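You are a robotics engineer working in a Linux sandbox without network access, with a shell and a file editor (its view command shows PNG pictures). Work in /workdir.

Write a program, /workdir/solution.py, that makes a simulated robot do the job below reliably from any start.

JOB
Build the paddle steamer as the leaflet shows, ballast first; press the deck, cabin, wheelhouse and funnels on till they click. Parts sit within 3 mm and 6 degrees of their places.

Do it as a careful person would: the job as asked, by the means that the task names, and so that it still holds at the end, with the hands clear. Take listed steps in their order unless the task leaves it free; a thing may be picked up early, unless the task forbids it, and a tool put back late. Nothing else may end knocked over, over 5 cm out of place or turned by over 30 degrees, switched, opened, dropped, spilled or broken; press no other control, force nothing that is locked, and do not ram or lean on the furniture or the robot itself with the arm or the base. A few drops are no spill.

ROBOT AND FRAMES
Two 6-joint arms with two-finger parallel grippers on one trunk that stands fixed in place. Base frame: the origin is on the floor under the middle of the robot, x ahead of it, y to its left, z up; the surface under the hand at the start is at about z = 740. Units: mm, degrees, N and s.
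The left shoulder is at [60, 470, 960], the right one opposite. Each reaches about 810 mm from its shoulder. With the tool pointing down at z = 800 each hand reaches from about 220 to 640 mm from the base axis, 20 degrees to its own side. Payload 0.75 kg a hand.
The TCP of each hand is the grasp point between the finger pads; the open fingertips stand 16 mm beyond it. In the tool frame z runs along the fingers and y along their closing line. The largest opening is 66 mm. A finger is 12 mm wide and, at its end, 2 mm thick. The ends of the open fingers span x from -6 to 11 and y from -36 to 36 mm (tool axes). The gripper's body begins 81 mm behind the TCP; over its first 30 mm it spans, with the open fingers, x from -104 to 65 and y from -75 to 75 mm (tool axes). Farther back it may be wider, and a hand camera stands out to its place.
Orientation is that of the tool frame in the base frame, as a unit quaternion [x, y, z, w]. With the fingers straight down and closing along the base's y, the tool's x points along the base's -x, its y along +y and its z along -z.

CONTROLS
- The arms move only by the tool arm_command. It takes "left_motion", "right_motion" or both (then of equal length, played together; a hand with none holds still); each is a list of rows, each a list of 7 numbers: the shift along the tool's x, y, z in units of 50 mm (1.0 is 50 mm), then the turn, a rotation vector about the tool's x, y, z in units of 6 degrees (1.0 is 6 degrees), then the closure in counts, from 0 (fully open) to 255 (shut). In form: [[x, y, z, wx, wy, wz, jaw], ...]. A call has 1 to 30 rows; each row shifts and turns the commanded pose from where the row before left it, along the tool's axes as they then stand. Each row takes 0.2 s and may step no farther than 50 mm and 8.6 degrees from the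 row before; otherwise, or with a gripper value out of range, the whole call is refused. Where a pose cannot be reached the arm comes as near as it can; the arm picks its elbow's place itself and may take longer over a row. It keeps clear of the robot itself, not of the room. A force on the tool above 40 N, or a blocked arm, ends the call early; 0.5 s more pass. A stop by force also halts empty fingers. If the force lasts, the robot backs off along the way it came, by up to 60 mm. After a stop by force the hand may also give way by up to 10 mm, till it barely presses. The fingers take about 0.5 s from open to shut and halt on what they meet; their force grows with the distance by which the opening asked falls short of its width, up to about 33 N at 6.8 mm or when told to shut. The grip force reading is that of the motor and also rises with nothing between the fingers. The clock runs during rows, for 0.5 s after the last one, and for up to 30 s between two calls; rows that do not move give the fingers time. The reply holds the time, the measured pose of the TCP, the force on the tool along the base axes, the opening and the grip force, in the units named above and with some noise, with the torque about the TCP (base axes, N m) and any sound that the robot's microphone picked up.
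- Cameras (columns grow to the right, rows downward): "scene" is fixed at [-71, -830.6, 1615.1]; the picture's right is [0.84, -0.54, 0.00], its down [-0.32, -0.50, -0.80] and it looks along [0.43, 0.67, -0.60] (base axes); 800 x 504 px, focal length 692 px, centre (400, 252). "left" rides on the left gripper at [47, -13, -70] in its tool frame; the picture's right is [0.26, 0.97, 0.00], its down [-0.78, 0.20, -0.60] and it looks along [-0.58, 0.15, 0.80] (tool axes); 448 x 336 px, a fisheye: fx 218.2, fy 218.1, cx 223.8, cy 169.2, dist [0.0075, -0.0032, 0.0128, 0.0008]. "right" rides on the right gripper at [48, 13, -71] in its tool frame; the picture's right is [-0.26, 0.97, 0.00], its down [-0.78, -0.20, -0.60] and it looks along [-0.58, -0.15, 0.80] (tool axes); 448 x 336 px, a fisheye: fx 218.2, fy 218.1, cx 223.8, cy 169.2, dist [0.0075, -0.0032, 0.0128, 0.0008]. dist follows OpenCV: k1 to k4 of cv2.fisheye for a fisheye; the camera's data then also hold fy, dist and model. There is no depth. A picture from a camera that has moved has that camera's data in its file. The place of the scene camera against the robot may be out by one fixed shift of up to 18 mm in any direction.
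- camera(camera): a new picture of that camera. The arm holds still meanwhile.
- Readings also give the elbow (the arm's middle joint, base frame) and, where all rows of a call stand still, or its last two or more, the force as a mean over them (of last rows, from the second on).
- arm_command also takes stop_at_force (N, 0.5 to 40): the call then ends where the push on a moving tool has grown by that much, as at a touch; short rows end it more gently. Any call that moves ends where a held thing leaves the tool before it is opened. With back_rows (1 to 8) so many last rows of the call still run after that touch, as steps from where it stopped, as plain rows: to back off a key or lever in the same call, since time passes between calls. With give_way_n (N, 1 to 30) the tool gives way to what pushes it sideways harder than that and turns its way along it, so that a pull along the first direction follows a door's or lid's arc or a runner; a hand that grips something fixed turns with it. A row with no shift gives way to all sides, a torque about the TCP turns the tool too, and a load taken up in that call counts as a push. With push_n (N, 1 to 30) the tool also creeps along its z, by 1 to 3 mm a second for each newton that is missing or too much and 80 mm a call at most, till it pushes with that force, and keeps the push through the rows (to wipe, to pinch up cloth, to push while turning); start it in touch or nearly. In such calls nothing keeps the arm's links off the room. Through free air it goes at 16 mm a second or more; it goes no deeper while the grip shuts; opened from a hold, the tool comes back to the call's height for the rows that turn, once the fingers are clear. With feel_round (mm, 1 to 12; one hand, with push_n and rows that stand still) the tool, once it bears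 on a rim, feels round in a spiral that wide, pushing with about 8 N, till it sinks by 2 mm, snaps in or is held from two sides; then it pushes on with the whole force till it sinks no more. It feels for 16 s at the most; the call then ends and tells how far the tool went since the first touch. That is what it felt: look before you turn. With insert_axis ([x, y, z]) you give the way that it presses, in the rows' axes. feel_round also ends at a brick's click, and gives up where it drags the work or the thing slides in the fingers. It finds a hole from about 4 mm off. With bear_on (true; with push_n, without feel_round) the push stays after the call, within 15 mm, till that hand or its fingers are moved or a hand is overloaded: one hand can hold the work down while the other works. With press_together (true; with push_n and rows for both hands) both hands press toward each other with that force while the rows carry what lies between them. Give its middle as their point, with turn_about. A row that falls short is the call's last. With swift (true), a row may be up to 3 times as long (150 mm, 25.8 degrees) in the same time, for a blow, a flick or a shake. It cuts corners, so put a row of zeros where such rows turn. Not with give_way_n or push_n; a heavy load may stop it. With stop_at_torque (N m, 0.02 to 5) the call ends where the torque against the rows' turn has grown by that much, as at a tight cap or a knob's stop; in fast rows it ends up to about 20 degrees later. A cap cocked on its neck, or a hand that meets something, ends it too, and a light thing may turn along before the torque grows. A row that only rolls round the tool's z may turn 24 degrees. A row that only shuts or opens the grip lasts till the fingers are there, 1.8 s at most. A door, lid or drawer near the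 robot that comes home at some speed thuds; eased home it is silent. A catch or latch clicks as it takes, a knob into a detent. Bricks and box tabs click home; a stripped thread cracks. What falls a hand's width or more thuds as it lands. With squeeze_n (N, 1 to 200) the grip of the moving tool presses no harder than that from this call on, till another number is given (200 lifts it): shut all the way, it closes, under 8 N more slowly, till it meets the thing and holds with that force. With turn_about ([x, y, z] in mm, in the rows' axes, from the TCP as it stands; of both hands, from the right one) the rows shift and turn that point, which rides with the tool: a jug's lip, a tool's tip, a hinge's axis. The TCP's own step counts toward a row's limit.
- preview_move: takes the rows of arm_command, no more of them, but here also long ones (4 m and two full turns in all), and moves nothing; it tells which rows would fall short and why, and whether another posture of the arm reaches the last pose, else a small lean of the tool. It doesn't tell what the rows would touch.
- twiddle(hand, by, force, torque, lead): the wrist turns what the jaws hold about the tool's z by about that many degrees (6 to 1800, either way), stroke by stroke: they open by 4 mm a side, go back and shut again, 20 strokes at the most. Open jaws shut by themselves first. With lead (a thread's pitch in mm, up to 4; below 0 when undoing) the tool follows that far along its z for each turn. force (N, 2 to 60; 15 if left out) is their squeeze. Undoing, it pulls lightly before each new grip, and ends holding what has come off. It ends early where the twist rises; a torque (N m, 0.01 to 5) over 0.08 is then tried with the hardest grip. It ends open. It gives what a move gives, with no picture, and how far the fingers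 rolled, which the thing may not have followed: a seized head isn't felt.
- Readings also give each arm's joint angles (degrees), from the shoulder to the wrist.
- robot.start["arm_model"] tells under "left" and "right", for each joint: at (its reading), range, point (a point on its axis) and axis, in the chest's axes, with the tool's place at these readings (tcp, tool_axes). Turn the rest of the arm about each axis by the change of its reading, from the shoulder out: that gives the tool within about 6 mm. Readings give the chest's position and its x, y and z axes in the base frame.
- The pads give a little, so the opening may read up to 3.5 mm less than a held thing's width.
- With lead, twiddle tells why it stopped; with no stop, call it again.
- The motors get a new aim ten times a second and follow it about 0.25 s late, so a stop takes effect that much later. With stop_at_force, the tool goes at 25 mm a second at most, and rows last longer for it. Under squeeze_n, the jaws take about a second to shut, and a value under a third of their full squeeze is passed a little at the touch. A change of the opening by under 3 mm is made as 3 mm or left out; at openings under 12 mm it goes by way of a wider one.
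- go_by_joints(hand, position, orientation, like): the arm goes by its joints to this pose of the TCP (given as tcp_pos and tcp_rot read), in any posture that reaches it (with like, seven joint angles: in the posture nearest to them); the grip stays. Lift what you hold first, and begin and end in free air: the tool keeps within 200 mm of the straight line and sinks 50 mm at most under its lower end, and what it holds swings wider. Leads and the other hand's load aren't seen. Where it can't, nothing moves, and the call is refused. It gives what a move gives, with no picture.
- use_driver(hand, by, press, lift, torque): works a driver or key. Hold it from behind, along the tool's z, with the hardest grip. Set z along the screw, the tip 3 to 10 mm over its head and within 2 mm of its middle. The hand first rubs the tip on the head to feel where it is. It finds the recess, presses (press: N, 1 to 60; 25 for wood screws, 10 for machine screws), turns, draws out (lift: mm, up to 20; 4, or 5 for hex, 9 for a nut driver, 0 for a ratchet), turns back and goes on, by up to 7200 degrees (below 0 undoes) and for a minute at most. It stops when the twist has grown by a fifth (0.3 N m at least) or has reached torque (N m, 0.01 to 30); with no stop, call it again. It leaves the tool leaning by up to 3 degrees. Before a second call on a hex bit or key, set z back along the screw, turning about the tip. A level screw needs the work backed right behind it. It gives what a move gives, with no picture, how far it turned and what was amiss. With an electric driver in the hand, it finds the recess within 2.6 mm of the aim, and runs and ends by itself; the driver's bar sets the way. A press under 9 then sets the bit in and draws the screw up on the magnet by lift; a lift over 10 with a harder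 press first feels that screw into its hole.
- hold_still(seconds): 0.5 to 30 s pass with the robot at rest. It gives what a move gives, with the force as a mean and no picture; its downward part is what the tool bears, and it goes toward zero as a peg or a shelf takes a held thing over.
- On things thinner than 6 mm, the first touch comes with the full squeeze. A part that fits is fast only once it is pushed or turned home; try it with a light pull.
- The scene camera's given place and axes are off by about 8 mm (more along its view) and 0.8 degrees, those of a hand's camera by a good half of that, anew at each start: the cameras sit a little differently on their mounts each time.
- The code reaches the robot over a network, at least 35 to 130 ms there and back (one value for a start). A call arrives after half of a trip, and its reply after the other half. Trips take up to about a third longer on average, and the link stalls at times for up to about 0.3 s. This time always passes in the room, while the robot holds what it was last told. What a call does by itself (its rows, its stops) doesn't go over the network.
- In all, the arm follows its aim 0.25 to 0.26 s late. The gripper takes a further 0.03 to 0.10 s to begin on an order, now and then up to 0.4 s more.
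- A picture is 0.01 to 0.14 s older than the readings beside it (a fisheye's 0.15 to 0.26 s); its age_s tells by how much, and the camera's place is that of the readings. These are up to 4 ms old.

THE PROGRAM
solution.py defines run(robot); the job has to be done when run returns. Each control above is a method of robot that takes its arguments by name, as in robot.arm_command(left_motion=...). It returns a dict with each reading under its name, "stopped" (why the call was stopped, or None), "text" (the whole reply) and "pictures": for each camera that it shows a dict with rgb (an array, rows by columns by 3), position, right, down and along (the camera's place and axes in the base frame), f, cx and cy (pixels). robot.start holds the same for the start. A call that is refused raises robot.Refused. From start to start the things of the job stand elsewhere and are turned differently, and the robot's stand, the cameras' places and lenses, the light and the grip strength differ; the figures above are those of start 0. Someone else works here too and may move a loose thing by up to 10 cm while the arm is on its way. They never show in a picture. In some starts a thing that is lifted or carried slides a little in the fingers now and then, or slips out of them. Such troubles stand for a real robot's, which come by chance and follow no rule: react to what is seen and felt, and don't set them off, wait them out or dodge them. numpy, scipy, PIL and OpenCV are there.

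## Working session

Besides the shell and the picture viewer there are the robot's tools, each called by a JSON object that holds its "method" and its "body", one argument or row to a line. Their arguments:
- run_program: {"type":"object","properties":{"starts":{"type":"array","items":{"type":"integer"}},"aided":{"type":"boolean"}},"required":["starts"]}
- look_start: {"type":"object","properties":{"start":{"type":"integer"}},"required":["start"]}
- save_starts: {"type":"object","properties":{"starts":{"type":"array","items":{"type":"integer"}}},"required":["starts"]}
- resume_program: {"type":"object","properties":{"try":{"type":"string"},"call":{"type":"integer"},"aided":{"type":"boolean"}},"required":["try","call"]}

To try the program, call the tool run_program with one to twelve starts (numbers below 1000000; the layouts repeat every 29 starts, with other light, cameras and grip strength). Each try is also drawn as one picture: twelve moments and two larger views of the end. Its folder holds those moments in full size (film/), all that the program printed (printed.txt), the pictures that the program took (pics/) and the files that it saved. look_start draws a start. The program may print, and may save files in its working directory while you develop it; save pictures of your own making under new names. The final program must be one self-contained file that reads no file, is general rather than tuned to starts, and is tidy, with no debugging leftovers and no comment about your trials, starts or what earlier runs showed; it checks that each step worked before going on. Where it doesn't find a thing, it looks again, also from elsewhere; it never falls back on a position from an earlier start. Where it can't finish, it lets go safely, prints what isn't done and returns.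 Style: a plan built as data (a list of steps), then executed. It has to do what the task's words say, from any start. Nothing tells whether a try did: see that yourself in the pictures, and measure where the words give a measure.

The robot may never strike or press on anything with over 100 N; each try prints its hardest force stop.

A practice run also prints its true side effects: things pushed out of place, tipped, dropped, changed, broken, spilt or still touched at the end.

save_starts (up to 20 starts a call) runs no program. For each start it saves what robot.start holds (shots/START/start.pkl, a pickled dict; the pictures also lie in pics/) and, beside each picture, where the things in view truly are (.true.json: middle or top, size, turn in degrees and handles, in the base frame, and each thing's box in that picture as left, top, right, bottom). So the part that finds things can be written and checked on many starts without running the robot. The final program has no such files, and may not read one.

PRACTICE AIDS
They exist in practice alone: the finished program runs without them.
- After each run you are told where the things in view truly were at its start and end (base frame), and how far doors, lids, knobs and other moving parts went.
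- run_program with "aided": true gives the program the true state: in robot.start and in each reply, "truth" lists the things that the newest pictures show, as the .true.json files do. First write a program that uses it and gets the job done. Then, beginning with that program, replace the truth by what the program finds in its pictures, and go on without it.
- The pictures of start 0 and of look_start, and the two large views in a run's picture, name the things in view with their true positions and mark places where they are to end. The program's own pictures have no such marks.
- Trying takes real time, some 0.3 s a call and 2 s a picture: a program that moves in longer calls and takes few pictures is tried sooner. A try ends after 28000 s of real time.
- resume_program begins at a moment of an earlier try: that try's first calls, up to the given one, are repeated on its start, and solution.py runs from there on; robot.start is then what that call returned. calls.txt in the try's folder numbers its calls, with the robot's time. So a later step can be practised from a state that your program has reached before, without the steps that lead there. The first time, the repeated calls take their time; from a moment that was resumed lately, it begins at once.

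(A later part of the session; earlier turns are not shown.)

```bash
cd /workdir && cat src/o_build.py
```

```text
# ---------------------------------------------------------------- handling the parts

FIRM = doubt([0.6, 0.3, 0.6], [0.7, 1.2, 0.7])      # of a part's pose in the fingers
SLID = doubt([1, 0.4, 1], [2.5, 4, 2])
SWUNG = doubt([5, 0.5, 5], [3, 15, 3])
FIRST = 3                                           # a score that makes a part the first of its kind to be taken
STRUCTURE = ("hull", "wheel", "deck", "cabin")      # the parts that show best where the boat is
WIDE_SIDE = 19.65                                   # a wider opening than this holds a ballast block by its height


def apart(thing, points):
    return all(np.linalg.norm(thing.middle - point) > 18 for point in points)


def way_out(thing, tool):
    """How far the tool has to draw back for its fingertips to be clear of a part between them."""
    points = apply(inverse(tool), thing.skin)
    return max(25, PAD[2] + 12 - points[np.linalg.norm(points[:, :2], axis=1) < 25, 2].min(initial=0))


def back_off(arm, thing, opening):
    arm.set_opening(opening)
    arm.slide(arm.tool @ pose(-Z * way_out(thing, arm.tool)))


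def grip_on(arm, thing, pinch):
    """A part's pose in the fingers that have just shut on it, and so have squared and centred it."""
    held = inverse(arm.tool) @ thing.frame
    centre, axis = pose(apply(held, pinch.centre)), held[:3, :3] @ pinch.axis
    held = shifted(centre @ pose(rotation=swing(axis, Y * np.sign(axis[1]))) @ inverse(centre) @ held, -Y * centre[1, 3])
    if thing.kind.name == "ballast" and not pinch.axis[0] and (arm.gap > WIDE_SIDE) != bool(pinch.axis[2]):
        return held @ QUARTER_ROLL, replace(pinch, rough=not pinch.rough)
    return held, pinch


def regard(room, arm, view):
    """How the part sits in the fingers now; takes note if it has slid or swung."""
    thing, tool = arm.load, arm.tool
    if arm.gap < 0.4 * arm.pinch.width:
        raise Mishap(f"the {thing.kind.name} has left the fingers")
    guess, others = tool @ arm.grip, [other.solid for other in room.things if other is not thing]
    change = lever(guess[:3, 3] - apply(tool, PAD)) @ np.kron(np.eye(2), tool[:3, :3])

    def judge(prior, schedule, start, handicap):
        found = fit([view], [(thing.kind.shape, pose())], guess, change @ prior @ change.T, schedule, others, start=start)
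        return found.quality + cover(view, thing.kind, found.frame, others)[0] - handicap, found.frame

    downs = np.c_[[arm.plumb, -tool[2, :3]] * (X + Z), np.zeros((2, 3))]
    down = tool[:3, :3] @ unit(downs.sum(0)[:3])
    found = [judge(FIRM, NEAR, guess, 0)]
    found += [judge(SLID + 12 * downs.T @ downs, MEDIUM, shifted(guess, down * depth), 0.08) for depth in (-2, 4, 10)]
    found += [judge(SWUNG, FAR[1:], shifted(guess, down * depth), 0.3) for depth in (0, 15)]
    best = int(np.argmax([score for score, _ in found]))
    trace("held", thing.kind.name, best=best, q=np.array([s for s, _ in found]), change=np.linalg.solve(change, difference(found[best][1], guess)), grip=arm.grip, plumb=arm.plumb)  # DEV
    thing.frame = found[best][1]
    if best:
        arm.grip = inverse(tool) @ thing.frame
    return inverse(tool) @ thing.frame


def sight_boat(room, views):
    """Brings the boat's place up to date. False if the pictures show something else where it should be."""
    hull, main = room.boat[0], [thing for thing in room.boat if thing.kind.name in STRUCTURE]
    guess = pose([*hull.frame[:2, 3], TABLE], turn(Z * heading(hull.frame[:3, 0])))
    found = fit(views, [(thing.kind.shape, inverse(hull.frame) @ thing.frame) for thing in main], guess,
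                doubt([4, 4, 1.5], [0.7, 0.7, 2]), FAR[2:], [thing.solid for thing in room.things if thing not in main],
                WOBBLE if len(views) > 1 else None)
    trace("boat", "", q=found.quality, length=found.length, moved=difference(found.frame, hull.frame), z=found.frame[2, 3] - TABLE)  # DEV
    if found.quality < (0.2 if any(thing.kind.name == "deck" for thing in main) else 0.45):
        return found.length < 250
    room.move_boat(found.frame)
    return True


def boat_by_colour(room, views):
    """The place round its last one at which the pictures show most of the boat's colours."""
    old = best = room.boat[0].frame
    points, steps = np.vstack([thing.skin for thing in room.boat]), np.mgrid[-10:11, -10:11, -5:6].reshape(3, -1).T
    for shift, yaw in ((12, 6), (3, 2)):
        frames = pose(best[:3, 3] + steps * [shift, shift, 0], turns(Z, steps[:, 2] * yaw) @ best[:3, :3])
        total = -1e-4 * abs(steps).sum(1)
        for view in views:
            eye = apply(old @ inverse(best), view.eye)
            rays = unit(points[::len(points) // 600] - eye)
            distance, paints, _ = cast(eye, rays, [thing.solid for thing in room.boat])
            telling = (paints != "") & (paints != "tan")
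            probes = apply(inverse(old), eye + rays[telling] * distance[telling, None])
            pixels = view.project(apply(frames, probes)).swapaxes(0, 1)
            total += ((view.likeness(pixels, paints[telling]) - 0.3) * view.shows(pixels) * sample(view.open, pixels)).mean(0)
        best = frames[total.argmax()]
    return best


def carrier_pose(room, views, parent):
    """The pose of a part of the boat; the small ones sit with some play, and are looked at by themselves."""
    if parent.kind.name in STRUCTURE:
        return parent.frame
    own = fit(views[-1:], [(parent.kind.shape, pose())], parent.frame, doubt([0.6, 0.6, 0.2], [1.5, 1.5, 0.1]), MEDIUM,
              [thing.solid for thing in room.things if thing is not parent])
    trace("parent", parent.kind.name, q=own.quality, moved=difference(own.frame, parent.frame))  # DEV
    return own.frame


class Builder:
    def __init__(self, robot):
        self.room, self.arms = Room(), [Arm(robot, name) for name in ("left", "right")]
        self.fitted = {}        # the part of each step that is done
        self.boat_lost = False

    # Looking

    def only(self, arm):
        """Gets the other arm out of the way."""
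        park(self.room, self.arms[arm is self.arms[0]])
        return arm

    def watch(self, point, distance, count, earlier=()):
        """Pictures of a point from new sides, by the nearest empty hand that can look there."""
        views = []
        for arm in sorted(self.arms, key=lambda arm: np.linalg.norm(point - arm.shoulder) + 60 * arm.parked):
            if not (views or arm.load) and viewpoint(self.room, arm, point, distance) is not None:
                for _ in range(count):
                    views.append(look(self.room, self.only(arm), point, distance, [*earlier, *views]))
        return views

    def find(self, kind, besides=()):
        """A loose part of that kind, just seen from close by. Each round of the table asks less of its looks."""
        room, earlier = self.room, []
        for least in kind.least - np.array([0, 0.12, 0.24]):
            spots, doubted = [spot for arm in self.arms for spot in table_spots(arm)], []
            while spots:
                thing = next((thing for thing in room.lying(kind) if len(doubted) < 6
                              and apart(thing, [*besides, *doubted])), None)
                if thing:
                    point = thing.middle
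                    views = self.watch(point, 120 + 0.5 * kind.shape.radius, 2, earlier)
                    review(room, views, thing)
                    trace("find", kind.name, views, [(t.kind.name, t.frame, t.score) for t in room.loose], score=[round(t.score, 2) for t in room.lying(kind)])  # DEV
                    for thing in room.lying(kind):
                        if np.linalg.norm(thing.middle - point) < 45 and thing.score > least and apart(thing, besides):
                            return thing
                    doubted.append(point)
                    spots = [point, *sorted(spots, key=lambda spot: np.linalg.norm(spot - point))]
                else:
                    views = self.watch(spots.pop(0), 235, 1, earlier)
                    review(room, views)
                    trace("seek", kind.name, views, [(t.kind.name, t.frame, t.score) for t in room.loose])  # DEV
                earlier = (earlier + views)[-6:]
        raise Impasse(f"no {kind.name} was found")

    def count_parts(self):
        """Looks closer till every part is accounted for, so that none stands unseen in the arms' way."""
        for kind in (KINDS[name] for name in SEARCH_ORDER):
            sure = [thing.middle for thing in self.room.lying(kind) if thing.score > kind.least + 0.25]
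            with suppress(Impasse, Mishap):
                while len(sure) < kind.count:
                    sure.append(self.find(kind, sure).middle)
        trace("counted", "", [], [(t.kind.name, t.frame, t.score) for t in self.room.loose])  # DEV

    def find_boat(self):
        """Looks for the boat round where it last stood."""
        room, views = self.room, []
        for distance in (260, 200):
            views += self.watch(room.boat[0].middle, distance, 2, views)
            trace("reboat", "", views[-2:], [(t.kind.name, t.frame, 0) for t in room.boat], moved=difference(boat_by_colour(room, views[-2:]), room.boat[0].frame))  # DEV
            room.move_boat(boat_by_colour(room, views[-2:]))
            self.boat_lost = not sight_boat(room, views[-2:])
            if not self.boat_lost:
                return
        raise Mishap("the boat was not found")

    def confirm(self, step, views):
        """Makes sure that a step's part sits in its place, with a closer look if need be; else it counts as loose."""
        room, thing = self.room, self.fitted[step.name]
        for again in (False, True):
            views = self.watch(thing.middle, 120, 2) if again else views
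            if not views:
                continue
            sight_boat(room, views)
            place = carrier_pose(room, views, self.fitted[step.on]) @ step.place
            seen = weigh(room, views, thing.kind, place, doubt([2, 2, 1.5], 4), but=thing)
            off = difference(seen.frame, place)
            trace("check", step.name, views, [(thing.kind.name, seen.frame, 0)], score=seen.score, off=off)  # DEV
            if seen.score > 0.7 and np.linalg.norm(off[:3]) < 2.7 and np.linalg.norm(off[3:]) < 5:
                return
        del self.fitted[step.name]
        room.boat.remove(thing)
        room.loose.append(thing)
        thing.score = FIRST
        raise Mishap(f"the {step.name} is not in its place")

    # Handling

    def pick(self, route):
        room, thing = self.room, route.thing
        arm, thing.frame, grip, pinch = route.best_grip()
        kind, tool = thing.kind, thing.frame @ grip
        openings = np.minimum(pinch.width + np.array([22, 16, 10]), WIDEST)
        tools = np.array([tool] * len(openings))
        spare = np.minimum(clearance(tools, openings, room.obstacles(thing), 4), 2 * room.headroom(gripper_corners(tools, openings)))
        opening = openings[spare.argmax()]
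        room.failed.append(tool)
        self.only(arm).set_opening(opening, at_once=False)
        travel(room, arm, tool @ pose(-Z * way_out(thing, tool)))

        view = arm.snap()
        seen = weigh(room, [view], kind, thing.frame, thing.covariance + doubt([2, 2, 0.6], 0.7), but=thing)
        trace("last", kind.name, [view], [(kind.name, seen.frame, seen.score)], score=seen.score, moved=difference(seen.frame, thing.frame), cost=route.cost, tilt=angle_between(tool[:3, 2], -Z))  # DEV
        if seen.score < 0.66 * thing.score:
            raise Mishap(f"the {kind.name} is not where it was")
        thing.frame, tool = seen.frame, seen.frame @ grip
        arm.slide(tool)
        arm.settle(tool, PAD, 0.8, 1)
        arrived = np.linalg.norm(apply(arm.tool, PAD) - apply(tool, PAD)) < 4
        before = arm.tool  # DEV
        if arrived:
            arm.set_opening(0)
        trace("grip", kind.name, gap=arm.gap, width=pinch.width, miss=difference(inverse(tool) @ before, pose()), shut=difference(inverse(before) @ arm.tool, pose()))  # DEV
        if not max(-5, -0.6 * pinch.width) < arm.gap - pinch.width < 3:
            back_off(arm, thing, opening)
            raise Mishap(f"the fingers missed the {kind.name}")

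        room.failed.pop()
        if kind.name == "lifebuoy" and kind.lowest(thing.frame) > room.ground(thing.middle) + STAND / 2:
            room.stands.append(Thing(KINDS["stand"], pose(np.r_[thing.middle[:2], kind.lowest(thing.frame)])))
        arm.grip, arm.pinch = grip_on(arm, thing, pinch)
        arm.load, arm.plumb, arm.tries, arm.clicked = thing, -tool[2, :3], 0, False
        room.loose.remove(thing)
        room.held.append(thing)
        arm.slide(raised(arm, arm.tool, arm.tool[2, 3] + 30))
        return arm

    def release(self, arm, among):
        thing, arm.load = arm.load, None
        self.room.held.remove(thing)
        among.append(thing)
        back_off(arm, thing, arm.pinch.width + 8)

    def put_down(self, arm, frame):
        room, thing = self.room, arm.load
        room.failed.append(frame @ inverse(arm.grip))
        travel(room, self.only(arm), shifted(frame, 25 * Z) @ inverse(arm.grip))
        view = arm.snap()
        tool = frame @ inverse(regard(room, arm, view))
        trace("put", arm.load.kind.name, [view], [(arm.load.kind.name, arm.load.frame, 0)], tilt=angle_between(tool[:3, 2], -Z), at=frame[:3, 3])  # DEV
        arm.slide(shifted(tool, 5 * Z))
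        arm.slide(shifted(tool, -1.5 * Z), 3)
        trace("down", "", miss=difference(arm.tool, tool))  # DEV
        room.failed.pop()
        thing.score = FIRST
        self.release(arm, room.loose)

    def aim(self, arm, step, twin):
        """The tool's pose at which the part is seated, by a new picture; and that picture."""
        room, view = self.room, arm.snap()
        held = regard(room, arm, view)
        self.boat_lost = not sight_boat(room, [view])
        if self.boat_lost:
            trace("lost", step.name, [view], [(t.kind.name, t.frame, 0) for t in room.held + room.boat])  # DEV
            raise Mishap("the boat is not where it was")
        seat = carrier_pose(room, [view], self.fitted[step.on]) @ step.place @ twin @ inverse(held)
        trace("aim", step.name, [view], [(t.kind.name, t.frame, 0) for t in room.held + room.boat], off=difference(arm.tool @ held, seat @ held))  # DEV
        return seat, view

    def sidestep(self, arm, view):
        """The pose near by from which the camera sees most of the hull past the part in the fingers."""
        hull, tool = self.room.boat[0], arm.tool
        shifts = [shift for shift in turns(Z, np.arange(0, 360, 30)) @ (65 * X) if arm.strain(shifted(tool, shift)) < 1
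                  and self.room.headroom(gripper_corners(shifted(tool, shift)[None], arm.gap)) > 10]
        return shifted(tool, max(shifts, default=0, key=lambda shift: Edges(
            view, hull.kind.shape, shifted(hull.frame, -shift), [arm.load.solid]).lengths.sum()))

    def insert(self, arm, step, twin):
        """Lowers the part on to its seat, watching as it goes, and presses it home if it has to click."""
        room = self.room
        seat = self.fitted[step.on].frame @ step.place @ twin @ inverse(arm.grip)
        foot = apply(arm.grip @ inverse(twin), (0, 0, 0))

        def off():
            return apply(arm.tool, foot) - apply(seat, foot)

        arm.tries += 1
        travel(room, self.only(arm), shifted(seat, Z * (step.entry + 22)))
        seat, view = self.aim(arm, step, twin)
        if step.hides:
            travel(room, arm, self.sidestep(arm, view))
            seat, _ = self.aim(arm, step, twin)
            travel(room, arm, shifted(seat, Z * (step.entry + 22)))
        arm.slide(shifted(seat, Z * (step.entry + 4)), 8)
        arm.settle(shifted(seat, Z * (step.entry + 4)), foot)
        seat, _ = self.aim(arm, step, twin)
        if np.linalg.norm(off()[:2]) > 0.5:
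            arm.settle(shifted(seat, Z * (step.entry + 4)), foot)
        trace("over", "", off=off())  # DEV
        arm.slide(shifted(seat, Z * (step.entry - 5)), 3)
        trace("in", "", off=off(), want=step.entry - 5)  # DEV
        if off()[2] < step.entry - 2.5:
            arm.slide(shifted(seat, -2 * Z), 4)
            trace("seat", "", off=off())  # DEV
            if step.click:
                arm.press()
        if not (arm.clicked if step.click else off()[2] < 3.5):
            self.boat_lost = arm.tries == 2
            raise Mishap(f"the {step.name} does not go home")

    # The steps

    def attempt(self, step):
        """Brings the step's part to its place, or to where it can be gripped better."""
        room, kind = self.room, KINDS[step.kind]
        arm = next((arm for arm in self.arms if arm.load), None)
        if not (arm and arm.clicked and step.click):
            if self.boat_lost:
                self.find_boat()
            thing = arm.load if arm else self.find(kind)
            goal = self.fitted[step.on].frame @ step.place if step.on else berth(room, thing)
            if not (step.on or arm) and (abs(difference(thing.frame, goal)) < [25, 20, 5, 5, 5, 10]).all():
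                room.loose.remove(thing)
                room.boat.append(thing)
                self.fitted[step.name] = thing
                return
            route = Route(room, self.arms, thing, goal, bool(step.on))
            arm = arm or self.pick(route)
            frame, final = route.best_destination(arm)
            if not (final and step.on):
                return self.put_down(arm, frame)
            self.insert(arm, step, inverse(goal) @ frame)
        thing = self.fitted[step.name] = arm.load
        thing.frame = self.fitted[step.on].frame @ step.place
        self.release(arm, room.boat)
        views = [arm.snap()]
        if step.click:
            self.boat_lost = not sight_boat(room, views)
        else:
            self.confirm(step, views)

    def take_stock(self):
        """A part that has left the fingers is taken to lie below them."""
        for arm in self.arms:
            if arm.load and arm.gap < 0.4 * arm.pinch.width:
                thing, arm.load = arm.load, None
                spot = np.r_[thing.middle[:2], self.room.ground(thing.middle)]
                thing.frame, thing.score = thing.kind.resting(thing.frame[:3, :3], spot), FIRST
                self.room.held.remove(thing)
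                self.room.loose.append(thing)

    def carry_out(self, step):
        for _ in range(16):
            if step.name in self.fitted:
                return
            checkpoint(self, step)  # DEV
            try:
                self.take_stock()
                self.attempt(step)
            except Mishap as mishap:
                trace("MISHAP", str(mishap))  # DEV
                print(f"{step.name}: {str(mishap)[:90]}")
        if step.name not in self.fitted:
            raise Impasse(f"the {step.name} could not be fitted")

    def inspect(self, steps):
        """Looks the finished boat over; a part that has been knocked out of its place is undone again."""
        views = self.watch(self.room.boat[0].middle + 30 * Z, 190, 3)
        for step in steps:
            if step.shows and not step.click and step.on in self.fitted:
                try:
                    thing = self.fitted[step.name]
                    self.confirm(step, best_views(views, thing.middle, thing.kind.shape.radius))
                except Mishap as mishap:
                    trace("MISHAP", str(mishap))  # DEV
                    print(mishap)

    def withdraw(self):
        """Puts down what a hand still holds, and gets both arms out of the way."""
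        for arm in self.arms * 3:
            with suppress(Mishap):
                self.take_stock()
                if arm.load:
                    self.put_down(arm, resting_place(self.room, arm))
                park(self.room, arm)


def run(robot):
    builder = Builder(robot)
    try:
        survey(builder.room, builder.arms)
        builder.count_parts()
        for _ in range(3):
            for step in PLAN:
                builder.carry_out(step)
            builder.inspect(PLAN)
            if len(builder.fitted) == len(PLAN):
                break
    except (Impasse, Mishap) as reason:
        print(f"Stopping: {reason}.")
    builder.withdraw()
    undone = [step.name for step in PLAN if step.name not in builder.fitted]
    print("Not done: " + ", ".join(undone) if undone else "The paddle steamer is built.")
```

```bash
cd /workdir && cat src/d_view.py src/e_fit.py src/f_search.py
```

```text
# ---------------------------------------------------------------- pictures and edge fitting


# The ranges of hue, saturation and value in which each paint shows.
PAINTS = {
    "red": ((-25, 15), (0.25, 2), (0.08, 2)),
    "flag": ((-25, 27), (0.27, 2), (0.08, 2)),
    "orange": ((14, 35), (0.52, 2), (0.3, 2)),
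    "brown": ((13, 52), (0.36, 2), (0.1, 0.5)),
    "tan": ((27, 54), (0.12, 0.85), (0.15, 2)),
    "yellow": ((42.5, 75), (0.6, 2), (0.15, 2)),
    "glare": ((51, 75), (0.33, 2), (0.75, 2)),
    "green": ((80, 163), (0.22, 2), (0.12, 2)),
    "teal": ((164, 195), (0.25, 2), (0.1, 2)),
    "blue": ((194, 232), (0.34, 2), (0.12, 2)),
    "pane": (None, (-1, 0.6), (0.2, 2)),
    "hoop": (None, (-1, 2), (-1, 0.33)),
    "glass": ((140, 225), (0.12, 2), (0.08, 2)),
    "white": (None, (-1, 0.25), (0.3, 2)),
    "steel": (None, (-1, 0.2), (0.2, 2)),
    "sky": ((203, 262), (-1, 0.38), (0.2, 2)),
    "black": (None, (-1, 2), (-1, 0.2)),
    "slate": (None, (-1, 0.4), (-1, 0.47)),
    "finger": (None, (-1, 2), (-1, 0.3)),
}
SHEEN = {"yellow": "glare", "steel": "sky", "black": "slate"}     # how a shiny paint can look too


def gloss(paints, normals):
    """Steel and black show their own colour only where they face up; elsewhere they mirror what they stand on."""
    return np.where(np.isin(paints, ("steel", "black")) & (normals[:, 2] < 0.7), "mirror", paints)


def camera_pose(picture):
    axes = np.array([picture["right"], picture["down"], picture["along"]]).T
    return pose(picture["position"], Rotation.from_matrix(axes).as_matrix())


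class View:
    """One picture with its lens, and the camera's pose in the room (x right, y down, z along)."""

    def __init__(self, picture, gains=1):
        self.raw = picture["rgb"]
        self.develop(gains)
        self.fingers = []
        self.focal = np.array([picture["f"], picture.get("fy", picture["f"])])
        self.centre = np.array([picture["cx"], picture["cy"]])
        self.fisheye = picture.get("dist")
        self.frame = np.eye(4)
        self.size = np.array(self.rgb.shape[1::-1])
        self.open = np.ones(self.rgb.shape[:2], np.float32)     # where no finger is in the way

    def develop(self, gains):
        self.rgb = np.ascontiguousarray(self.raw * gains, np.float32)
        self.hsv = cv2.split(cv2.cvtColor(cv2.GaussianBlur(self.rgb, (3, 3), 0.7) / 255, cv2.COLOR_RGB2HSV))
        self.maps = {}

    @property
    def eye(self):
        return self.frame[:3, 3]

    def place(self, frame, shape, tool):
        """Sets the camera's pose, and the shape and pose of the fingers before it."""
        self.frame, self.fingers = frame, [(shape, tool)]
        share = np.linspace(0, 1, 6)[:, None, None, None]
        borders = shape.quads + (np.roll(shape.quads, -1, 1) - shape.quads) * share
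        self.open = self.shows(np.indices(self.size).T, 1).astype(np.float32, order="C")
        self.open[-36:] = 0
        for border in self.project(apply(tool, borders.transpose(1, 2, 0, 3).reshape(len(shape.quads), -1, 3))):
            cv2.fillPoly(self.open, [np.round(border).astype(np.int32)], 0)
        self.open = cv2.erode(self.open, np.ones((3, 3)))

    def like(self, paint):
        """For each pixel, how well it matches the paint (0 to 1)."""
        if paint == "buoy" and paint not in self.maps:
            near = cv2.dilate(self.like("orange"), np.ones((21, 21)))
            both = np.maximum(self.like("orange"), self.like("white") * near)
            self.maps[paint] = cv2.morphologyEx(both, cv2.MORPH_CLOSE, np.ones((4, 4)))
        if paint not in self.maps:
            hues, *ranges = PAINTS[paint]
            inside = [np.minimum(c - low, high - c) / 0.1 for c, (low, high) in zip(self.hsv[1:], ranges)]
            if hues:
                inside.append(((hues[1] - hues[0]) / 2 - abs((self.hsv[0] - sum(hues) / 2 + 180) % 360 - 180)) / 6)
            self.maps[paint] = np.clip(0.5 + np.min(inside, 0), self.like(SHEEN[paint]) if paint in SHEEN else 0, 1)
        return self.maps[paint]

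    def crispness(self):
        """For each pixel, how sharp a change of colour runs through it (0 to 1)."""
        if "crisp" not in self.maps:
            self.maps["crisp"] = np.linalg.norm(grain(np.log(self.rgb + 25), 0.07), axis=2)
        return self.maps["crisp"]

    def likeness(self, pixels, paints):
        """How well each row of pixels matches its own paint."""
        result = np.zeros(pixels.shape[:-1])
        for paint in set(paints) - {"", "mirror"}:
            result[paints == paint] = sample(self.like(paint), pixels[paints == paint])
        return result

    def _stretch(self, angle):
        return 1 + np.polyval([*self.fisheye[::-1], 0], angle * angle)

    def project(self, points):
        local = (points - self.eye) @ self.frame[:3, :3]
        if self.fisheye is None:
            scale = 1 / np.maximum(local[..., 2], 1e-3)
        else:
            off_axis = np.hypot(local[..., 0], local[..., 1]) + 1e-9
            angle = np.arctan2(off_axis, local[..., 2])
            scale = angle * self._stretch(np.minimum(angle, 1.3)) / off_axis
        return local[..., :2] * scale[..., None] * self.focal + self.centre

    def rays(self, pixels):
        plane = (np.asarray(pixels, float) - self.centre) / self.focal
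        if self.fisheye is None:
            local = unit(np.concatenate([plane, np.ones_like(plane[..., :1])], -1))
        else:
            bent = np.linalg.norm(plane, axis=-1, keepdims=True) + 1e-9
            angle = bent
            for _ in range(5):
                angle = bent / self._stretch(angle)
            local = np.concatenate([plane / bent * np.sin(angle), np.cos(angle)], -1)
        return local @ self.frame[:3, :3].T

    def on_level(self, pixels, height):
        """Where the pixels' rays come down to that height."""
        rays = self.rays(pixels)
        return self.eye + rays * ((height - self.eye[2]) / np.minimum(rays[..., 2:], -1e-3))

    def shows(self, pixels, margin=3):
        inside = ((pixels >= margin) & (pixels <= self.size - 1 - margin)).all(-1)
        if self.fisheye is not None:
            inside &= np.linalg.norm(pixels - self.centre, axis=-1) < self.size[0] / 2 + 8 - margin
        return inside


def sample(image, pixels):
    """The image's values at the pixels, interpolated."""
    flat = pixels.reshape(-1, 2).astype(np.float32)
    count = len(flat)
    grid = np.resize(flat if count else np.zeros((1, 2), np.float32), (count // 256 + 1, 256, 2))
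    values = cv2.remap(image, grid, None, cv2.INTER_LINEAR, borderMode=cv2.BORDER_REPLICATE)
    return values.reshape(-1, *image.shape[2:])[:count].reshape(*pixels.shape[:-1], *image.shape[2:])


def cast(eye, rays, solids):
    """Where unit rays first meet one of the solids, given as (shape, frame): distance, paint and normal."""
    distance, paints, normals = np.full(len(rays), np.inf), np.full(len(rays), "", "U6"), np.zeros((len(rays), 3))
    for shape, frame in solids:
        origin, local = apply(inverse(frame), eye), rays @ frame[:3, :3]
        reach = np.maximum(local @ (shape.middle - origin), 0)
        index = np.flatnonzero(np.linalg.norm(origin + local * reach[:, None] - shape.middle, axis=1) < shape.radius)
        if not len(index):
            continue
        depth = ((shape.quads[:, 0] - origin) * shape.normals).sum(1)
        front = np.flatnonzero(depth < 0)
        quads = shape.quads[front] - origin
        walls = np.cross(quads, np.roll(quads, -1, 1)).astype(np.float32)
        near = local[index].astype(np.float32)
        inside = near @ walls[:, 0].T <= 0
        for side in (1, 2, 3):
            inside &= near @ walls[:, side].T <= 0
        ray, face = np.nonzero(inside)
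        ray, face = index[ray], front[face]
        hit = depth[face] / np.minimum((local[ray] * shape.normals[face]).sum(1), -1e-9)
        np.minimum.at(distance, ray, hit)
        first = hit == distance[ray]
        paints[ray[first]] = shape.colours[face[first]]
        normals[ray[first]] = shape.normals[face[first]] @ frame[:3, :3].T
    return distance, gloss(paints, normals), normals


class Edges:
    """Points on the visible edges of a shape, and the steps in the picture that may belong to them."""

    def __init__(self, view, shape, frame, others=(), limit=500):
        self.view = view
        rays = unit(shape.points - apply(inverse(frame), view.eye))
        facing = -np.einsum("nij,nj->ni", shape.normals[shape.sides], rays)
        usable = np.where(shape.sharp, facing.max(1) > 0.06, (facing > 0).sum(1) == 1)
        index = np.flatnonzero(usable & view.shows(view.project(apply(frame, shape.points))))
        stride = max(1.0, len(index) / limit)
        index = index[(np.arange(int(len(index) / stride)) * stride).astype(int)]
        face = shape.sides[index, facing[index].argmax(1)]
        steps = shape.steps[index] * stride
        across = unit(np.cross(steps, rays[index]))
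        across *= np.sign((across * (shape.points[index] - shape.quads[face].mean(1))).sum(1, keepdims=True))

        points = apply(frame, shape.points[index])
        beside = points + 0.2 * across @ frame[:3, :3].T - view.eye
        distance, behind, normals = cast(view.eye, unit(beside), [(shape, frame), *others, *view.fingers])
        beyond = distance - np.linalg.norm(beside, axis=1)
        own_normals = shape.normals[face] @ frame[:3, :3].T
        paints = gloss(shape.colours[face], own_normals)
        same = behind == paints
        flush = same & (beyond < 1) & ((normals * own_normals).sum(1) > 0.95)
        keep = (beyond > -1) & ~flush
        brighter = own_normals[:, 2] - normals[:, 2]
        self.index, self.points = index[keep], shape.points[index[keep]]
        self.paints, self.behind, self.same = paints[keep], behind[keep], same[keep]
        self.brighter = np.where(same & (abs(brighter) > 0.5), np.sign(brighter), 0)[keep]

        points = points[keep]
        self.pixels = view.project(points)
        slope = (view.project(points[:, None] + 0.1 * np.eye(3)) - self.pixels[:, None]) / 0.1
        along = np.einsum("ni,nij->nj", steps[keep] @ frame[:3, :3].T, slope)
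        normals = unit(along[:, ::-1] * [1, -1])
        pull = np.einsum("nij,nj->ni", slope, normals)
        sign = np.sign(((across[keep] @ frame[:3, :3].T) * pull).sum(1, keepdims=True))
        self.normals, self.pull = normals * sign, pull * sign      # outward; pixels per mm along them
        self.lengths = np.minimum(np.linalg.norm(along, axis=1), 6)

        # Edges that run close together blur into one, and tell less.
        a, b = cKDTree(self.pixels).query_pairs(5, output_type="ndarray").T
        apart = abs(((self.pixels[a] - self.pixels[b]) * (self.normals[a] + self.normals[b]) / 2).sum(1))
        facing = (self.normals[a] * self.normals[b]).sum(1)
        apart = np.where(facing < -0.9, abs(((self.pixels[a] - self.pixels[b]) * self.normals[a]).sum(1)), apart)
        rivals = (facing < -0.9) | ((facing > 0.9) & (apart > 0.5))
        room = np.full(len(points), 5.0)
        np.minimum.at(room, np.r_[a[rivals], b[rivals]], np.tile(apart[rivals], 2))
        self.clarity = np.clip((room - 2) / 3, 0.12, 1)

    def search(self, reach, keep=4):
        """Finds the best steps along each normal: their offsets in pixels and their strengths (0 to 1)."""
        offsets = np.arange(-reach - 1.5, reach + 1.6, 0.5)
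        line = self.pixels[:, None] + offsets[:, None] * self.normals[:, None]
        aside = (self.normals[:, ::-1] * [1, -1])[:, None]
        colour = sum(sample(self.view.rgb, line + k * aside) for k in (-1.2, 0, 1.2)) / 3
        change = colour[:, 3:] + colour[:, 2:-1] - colour[:, 1:-2] - colour[:, :-3]
        level = 40 + (colour[:, 3:] + colour[:, :-3]).mean(2) / 2
        steep = np.linalg.norm(change, axis=2)
        before, here, after = steep[:, :-2], steep[:, 1:-1], steep[:, 2:]
        contrast = np.where((here >= before) & (here > after), here / level[:, 1:-1], 0)
        place = offsets[2:-3] + 0.25 + 0.25 * np.clip((after - before) / (2 * here - before - after + 1e-6), -1, 1)

        spots = self.pixels[:, None] + place[..., None] * self.normals[:, None]
        inner = self.view.likeness(spots - 1.7 * self.normals[:, None], self.paints)
        outer = self.view.likeness(spots + 1.7 * self.normals[:, None], np.where(self.behind == "mirror", "", self.paints))
        fitting = (0.1 + 0.9 * inner) * np.where(self.same[:, None], 0.2 + 0.8 * outer, 1 - 0.75 * outer)
        fitting[self.paints == "mirror"] = 0.6
        fitting[self.brighter[:, None] * change[:, 1:-1].sum(2) > 0] *= 0.1
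        strengths = fitting * contrast ** 2 / (contrast ** 2 + 0.2 ** 2)
        best = np.argsort(-strengths, axis=1)[:, :keep]
        self.offsets, self.strengths = np.take_along_axis(place, best, 1), np.take_along_axis(strengths, best, 1)
        return self

    def match(self, motion, spread):
        """Shares each point, moved by so many pixels, out among its steps: the mean miss and its weight."""
        misses = self.offsets - motion[:, None]
        fits = self.strengths / (1 + (misses / spread) ** 2 / 3) ** 3
        total = fits.sum(1)
        return (fits * misses).sum(1) / (total + 1e-9), total * self.strengths.max(1) ** 0.5 / (total + 0.2)
# Schedules of (search reach, expected miss), both in pixels.
NEAR = ((4, 1.5), (3, 0.8))
MEDIUM = ((10, 4), (6, 2), *NEAR)
FAR = ((26, 10), (18, 7), (14, 5), *MEDIUM)


def doubt(shift, tilt, axes=None):
    """Covariance of a pose: deviations in mm and degrees, one for all three axes or one each."""
    scale = np.kron(np.eye(2), np.eye(3) if axes is None else axes) * np.r_[np.ones(3) * shift, np.ones(3) * tilt]
    return scale @ scale.T


def lever(offset):
    """Turns a small change of pose about one point into the same change about a point at that offset."""
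    result = np.eye(6)
    result[:3, 3:] = np.radians(np.cross(np.eye(3), offset)).T
    return result


@dataclass
class Fit:
    frame: np.ndarray
    covariance: np.ndarray
    evidence: np.ndarray    # what the pictures alone tell, as an information matrix
    quality: float          # the share of the expected edges that the pictures bear out
    length: float           # of the expected edges, in pixels


def fit(views, solids, guess, prior, schedule, others=(), wobble=None, limit=500, start=None):
    """Moves a rigid group of (shape, place) pairs till its edges lie on those in the pictures.

    prior is the covariance of the guess; wobble that of each camera's own pose, if it is uncertain.
    """
    frame = guess if start is None else start
    offsets = np.zeros((len(views), 6))
    belief = np.linalg.inv(prior)
    for reach, spread in schedule:
        found = []
        for view, offset in zip(views, offsets):
            seen = nudged(frame, offset)
            placed = [(shape, seen @ place) for shape, place in solids]
            found.append([])
            for solid in placed:
                edges = Edges(view, *solid, [*others, *(other for other in placed if other is not solid)], limit)
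                if len(edges.points):
                    arms = apply(solid[1], edges.points) - seen[:3, 3]
                    found[-1].append((edges.search(reach), np.c_[edges.pull, np.radians(np.cross(arms, edges.pull))]))
        change, before = np.zeros(6), offsets.copy()
        for _ in range(4):
            evidence, pull, support, length, terms = np.zeros((6, 6)), np.zeros(6), 0, 1e-6, []
            for view, groups, offset, old in zip(views, found, offsets, before):
                normal, right = np.zeros((6, 6)), np.zeros(6)
                for edges, slopes in groups:
                    misses, weights = edges.match(slopes @ (change + offset - old), spread)
                    support += edges.lengths @ np.where(edges.same, 0.25 * weights, weights)
                    length += edges.lengths @ np.where(edges.same, 0.08, 1)
                    weights = weights * edges.lengths * edges.clarity / (8 * spread ** 2)
                    normal += slopes.T @ (slopes * weights[:, None])
                    right += slopes.T @ (weights * misses)
                arm = lever(frame[:3, 3] - view.eye)
                slack = np.zeros((6, 6)) if wobble is None else arm @ wobble @ arm.T
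                damp = np.linalg.inv(np.eye(6) + normal @ slack)
                terms.append((slack, damp @ (right + normal @ offset), damp @ normal))
                evidence, pull = evidence + terms[-1][2], pull + terms[-1][1]
            step = np.linalg.solve(evidence + belief, pull - belief @ (difference(frame, guess) + change))
            change += step
            offsets = np.array([slack @ (right - normal @ step) for slack, right, normal in terms])
        frame = nudged(frame, change)
    return Fit(frame, np.linalg.inv(evidence + belief), evidence, support / length, length)
# ---------------------------------------------------------------- finding things in pictures


def silhouette(kind, frame, project, size):
    """A picture of the part's lofts, each in its own grey."""
    image = np.zeros(size, np.uint8)
    for number, loft in enumerate(kind.lofts):
        corners = np.round(project(apply(frame, loft.rings.reshape(-1, 3))) * 16).astype(np.int32)
        cv2.fillConvexPoly(image, cv2.convexHull(corners), 200 if number else 100, cv2.LINE_8, 4)
    return image


def grain(image, softness):
    """The strength and direction of an image's edges, in two channels that ignore which side is brighter."""
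    image = np.atleast_3d(cv2.GaussianBlur(image.astype(np.float32), (0, 0), 0.7))
    across, down = (np.atleast_3d(cv2.Sobel(image, -1, *order)) / 8 for order in ((1, 0), (0, 1)))
    power = (across ** 2 + down ** 2).mean(2, keepdims=True)
    return np.dstack([(across ** 2 - down ** 2).mean(2), (2 * across * down).mean(2)]) / (power + softness ** 2)


def guesses(view, kind, pixel, span, ground, rest=UPRIGHT, lean=np.eye(3), count=2):
    """The poses, lying on the ground within the span of where the pixel looks, that best explain the picture there."""
    height = kind.middle(kind.resting(lean @ turn(rest), ground * Z))[2]
    level = view.on_level(pixel, height)
    spot, cell = np.r_[level[:2], ground], kind.shape.radius / (26 if kind.shape.radius > 45 else 15)
    slant = np.linalg.norm(level - view.eye) / max(view.eye[2] - height, 1)
    half, slack = int(kind.shape.radius * min(slant, 2.2) * 1.15 / cell) + 3, int(span / cell) + 1
    steps = np.arange(-half - slack, half + slack + 1) * cell
    pixels = view.project(level + steps[None, :, None] * X + steps[:, None, None] * Y)
    open_ = view.shows(pixels) * sample(view.open, pixels)
    paint = (sample(view.like(kind.paint), pixels) - 0.5) * open_
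    lines = grain(np.log(sample(view.rgb, pixels) + 30), 0.03) * cv2.erode(open_, np.ones((5, 5)))[..., None]
    scene = np.dstack([paint, cv2.GaussianBlur(lines, (0, 0), 1)]).astype(np.float32)

    def project(points):
        rays = points - view.eye
        flat = view.eye + rays * ((height - view.eye[2]) / np.minimum(rays[:, 2:], -1))
        return np.clip((flat - level)[:, :2] / cell + half, -1000, 1000)

    upright = abs(turn(rest)[2, 2])
    arc = 360 / (kind.folds or 360) if upright > 0.99 else 180 if kind.flips and upright < 0.1 else 360
    found = []
    for yaw in np.arange(0, arc, 5 if kind.shape.radius > 100 else 15):
        frame = kind.resting(lean @ turn(Z * yaw) @ turn(rest), spot)
        drawn = painted = silhouette(kind, frame, project, (2 * half + 1,) * 2)
        if kind.paint == "steel":       # only its top shows the metal; the sides mirror the table
            painted = silhouette(kind, pose(Z * (2 * height - ground), np.diag([1, 1, 0])) @ frame, project, drawn.shape)
        inside, edges = (painted > 0).astype(np.float32), grain(drawn, 8)
        ring = cv2.dilate(inside, np.ones((5, 5))) - inside
        region = inside / (inside.sum() + 1) - ring / (ring.sum() + 1)
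        template = np.dstack([region * (0.4 if kind.paint == "tan" else 1), edges / ((edges ** 2).sum() + 1)])
        _, score, _, place = cv2.minMaxLoc(cv2.matchTemplate(scene, template.astype(np.float32), cv2.TM_CCORR))
        found.append((score, yaw, shifted(frame, np.r_[np.subtract(place, slack), 0] * cell)))
    best = []
    for _, yaw, frame in sorted(found, key=lambda entry: -entry[0]):
        if all(abs((yaw - other + arc / 2) % arc - arc / 2) > 25 for other, _ in best):
            best.append((yaw, frame))
    return [frame for _, frame in best[:count]]
```

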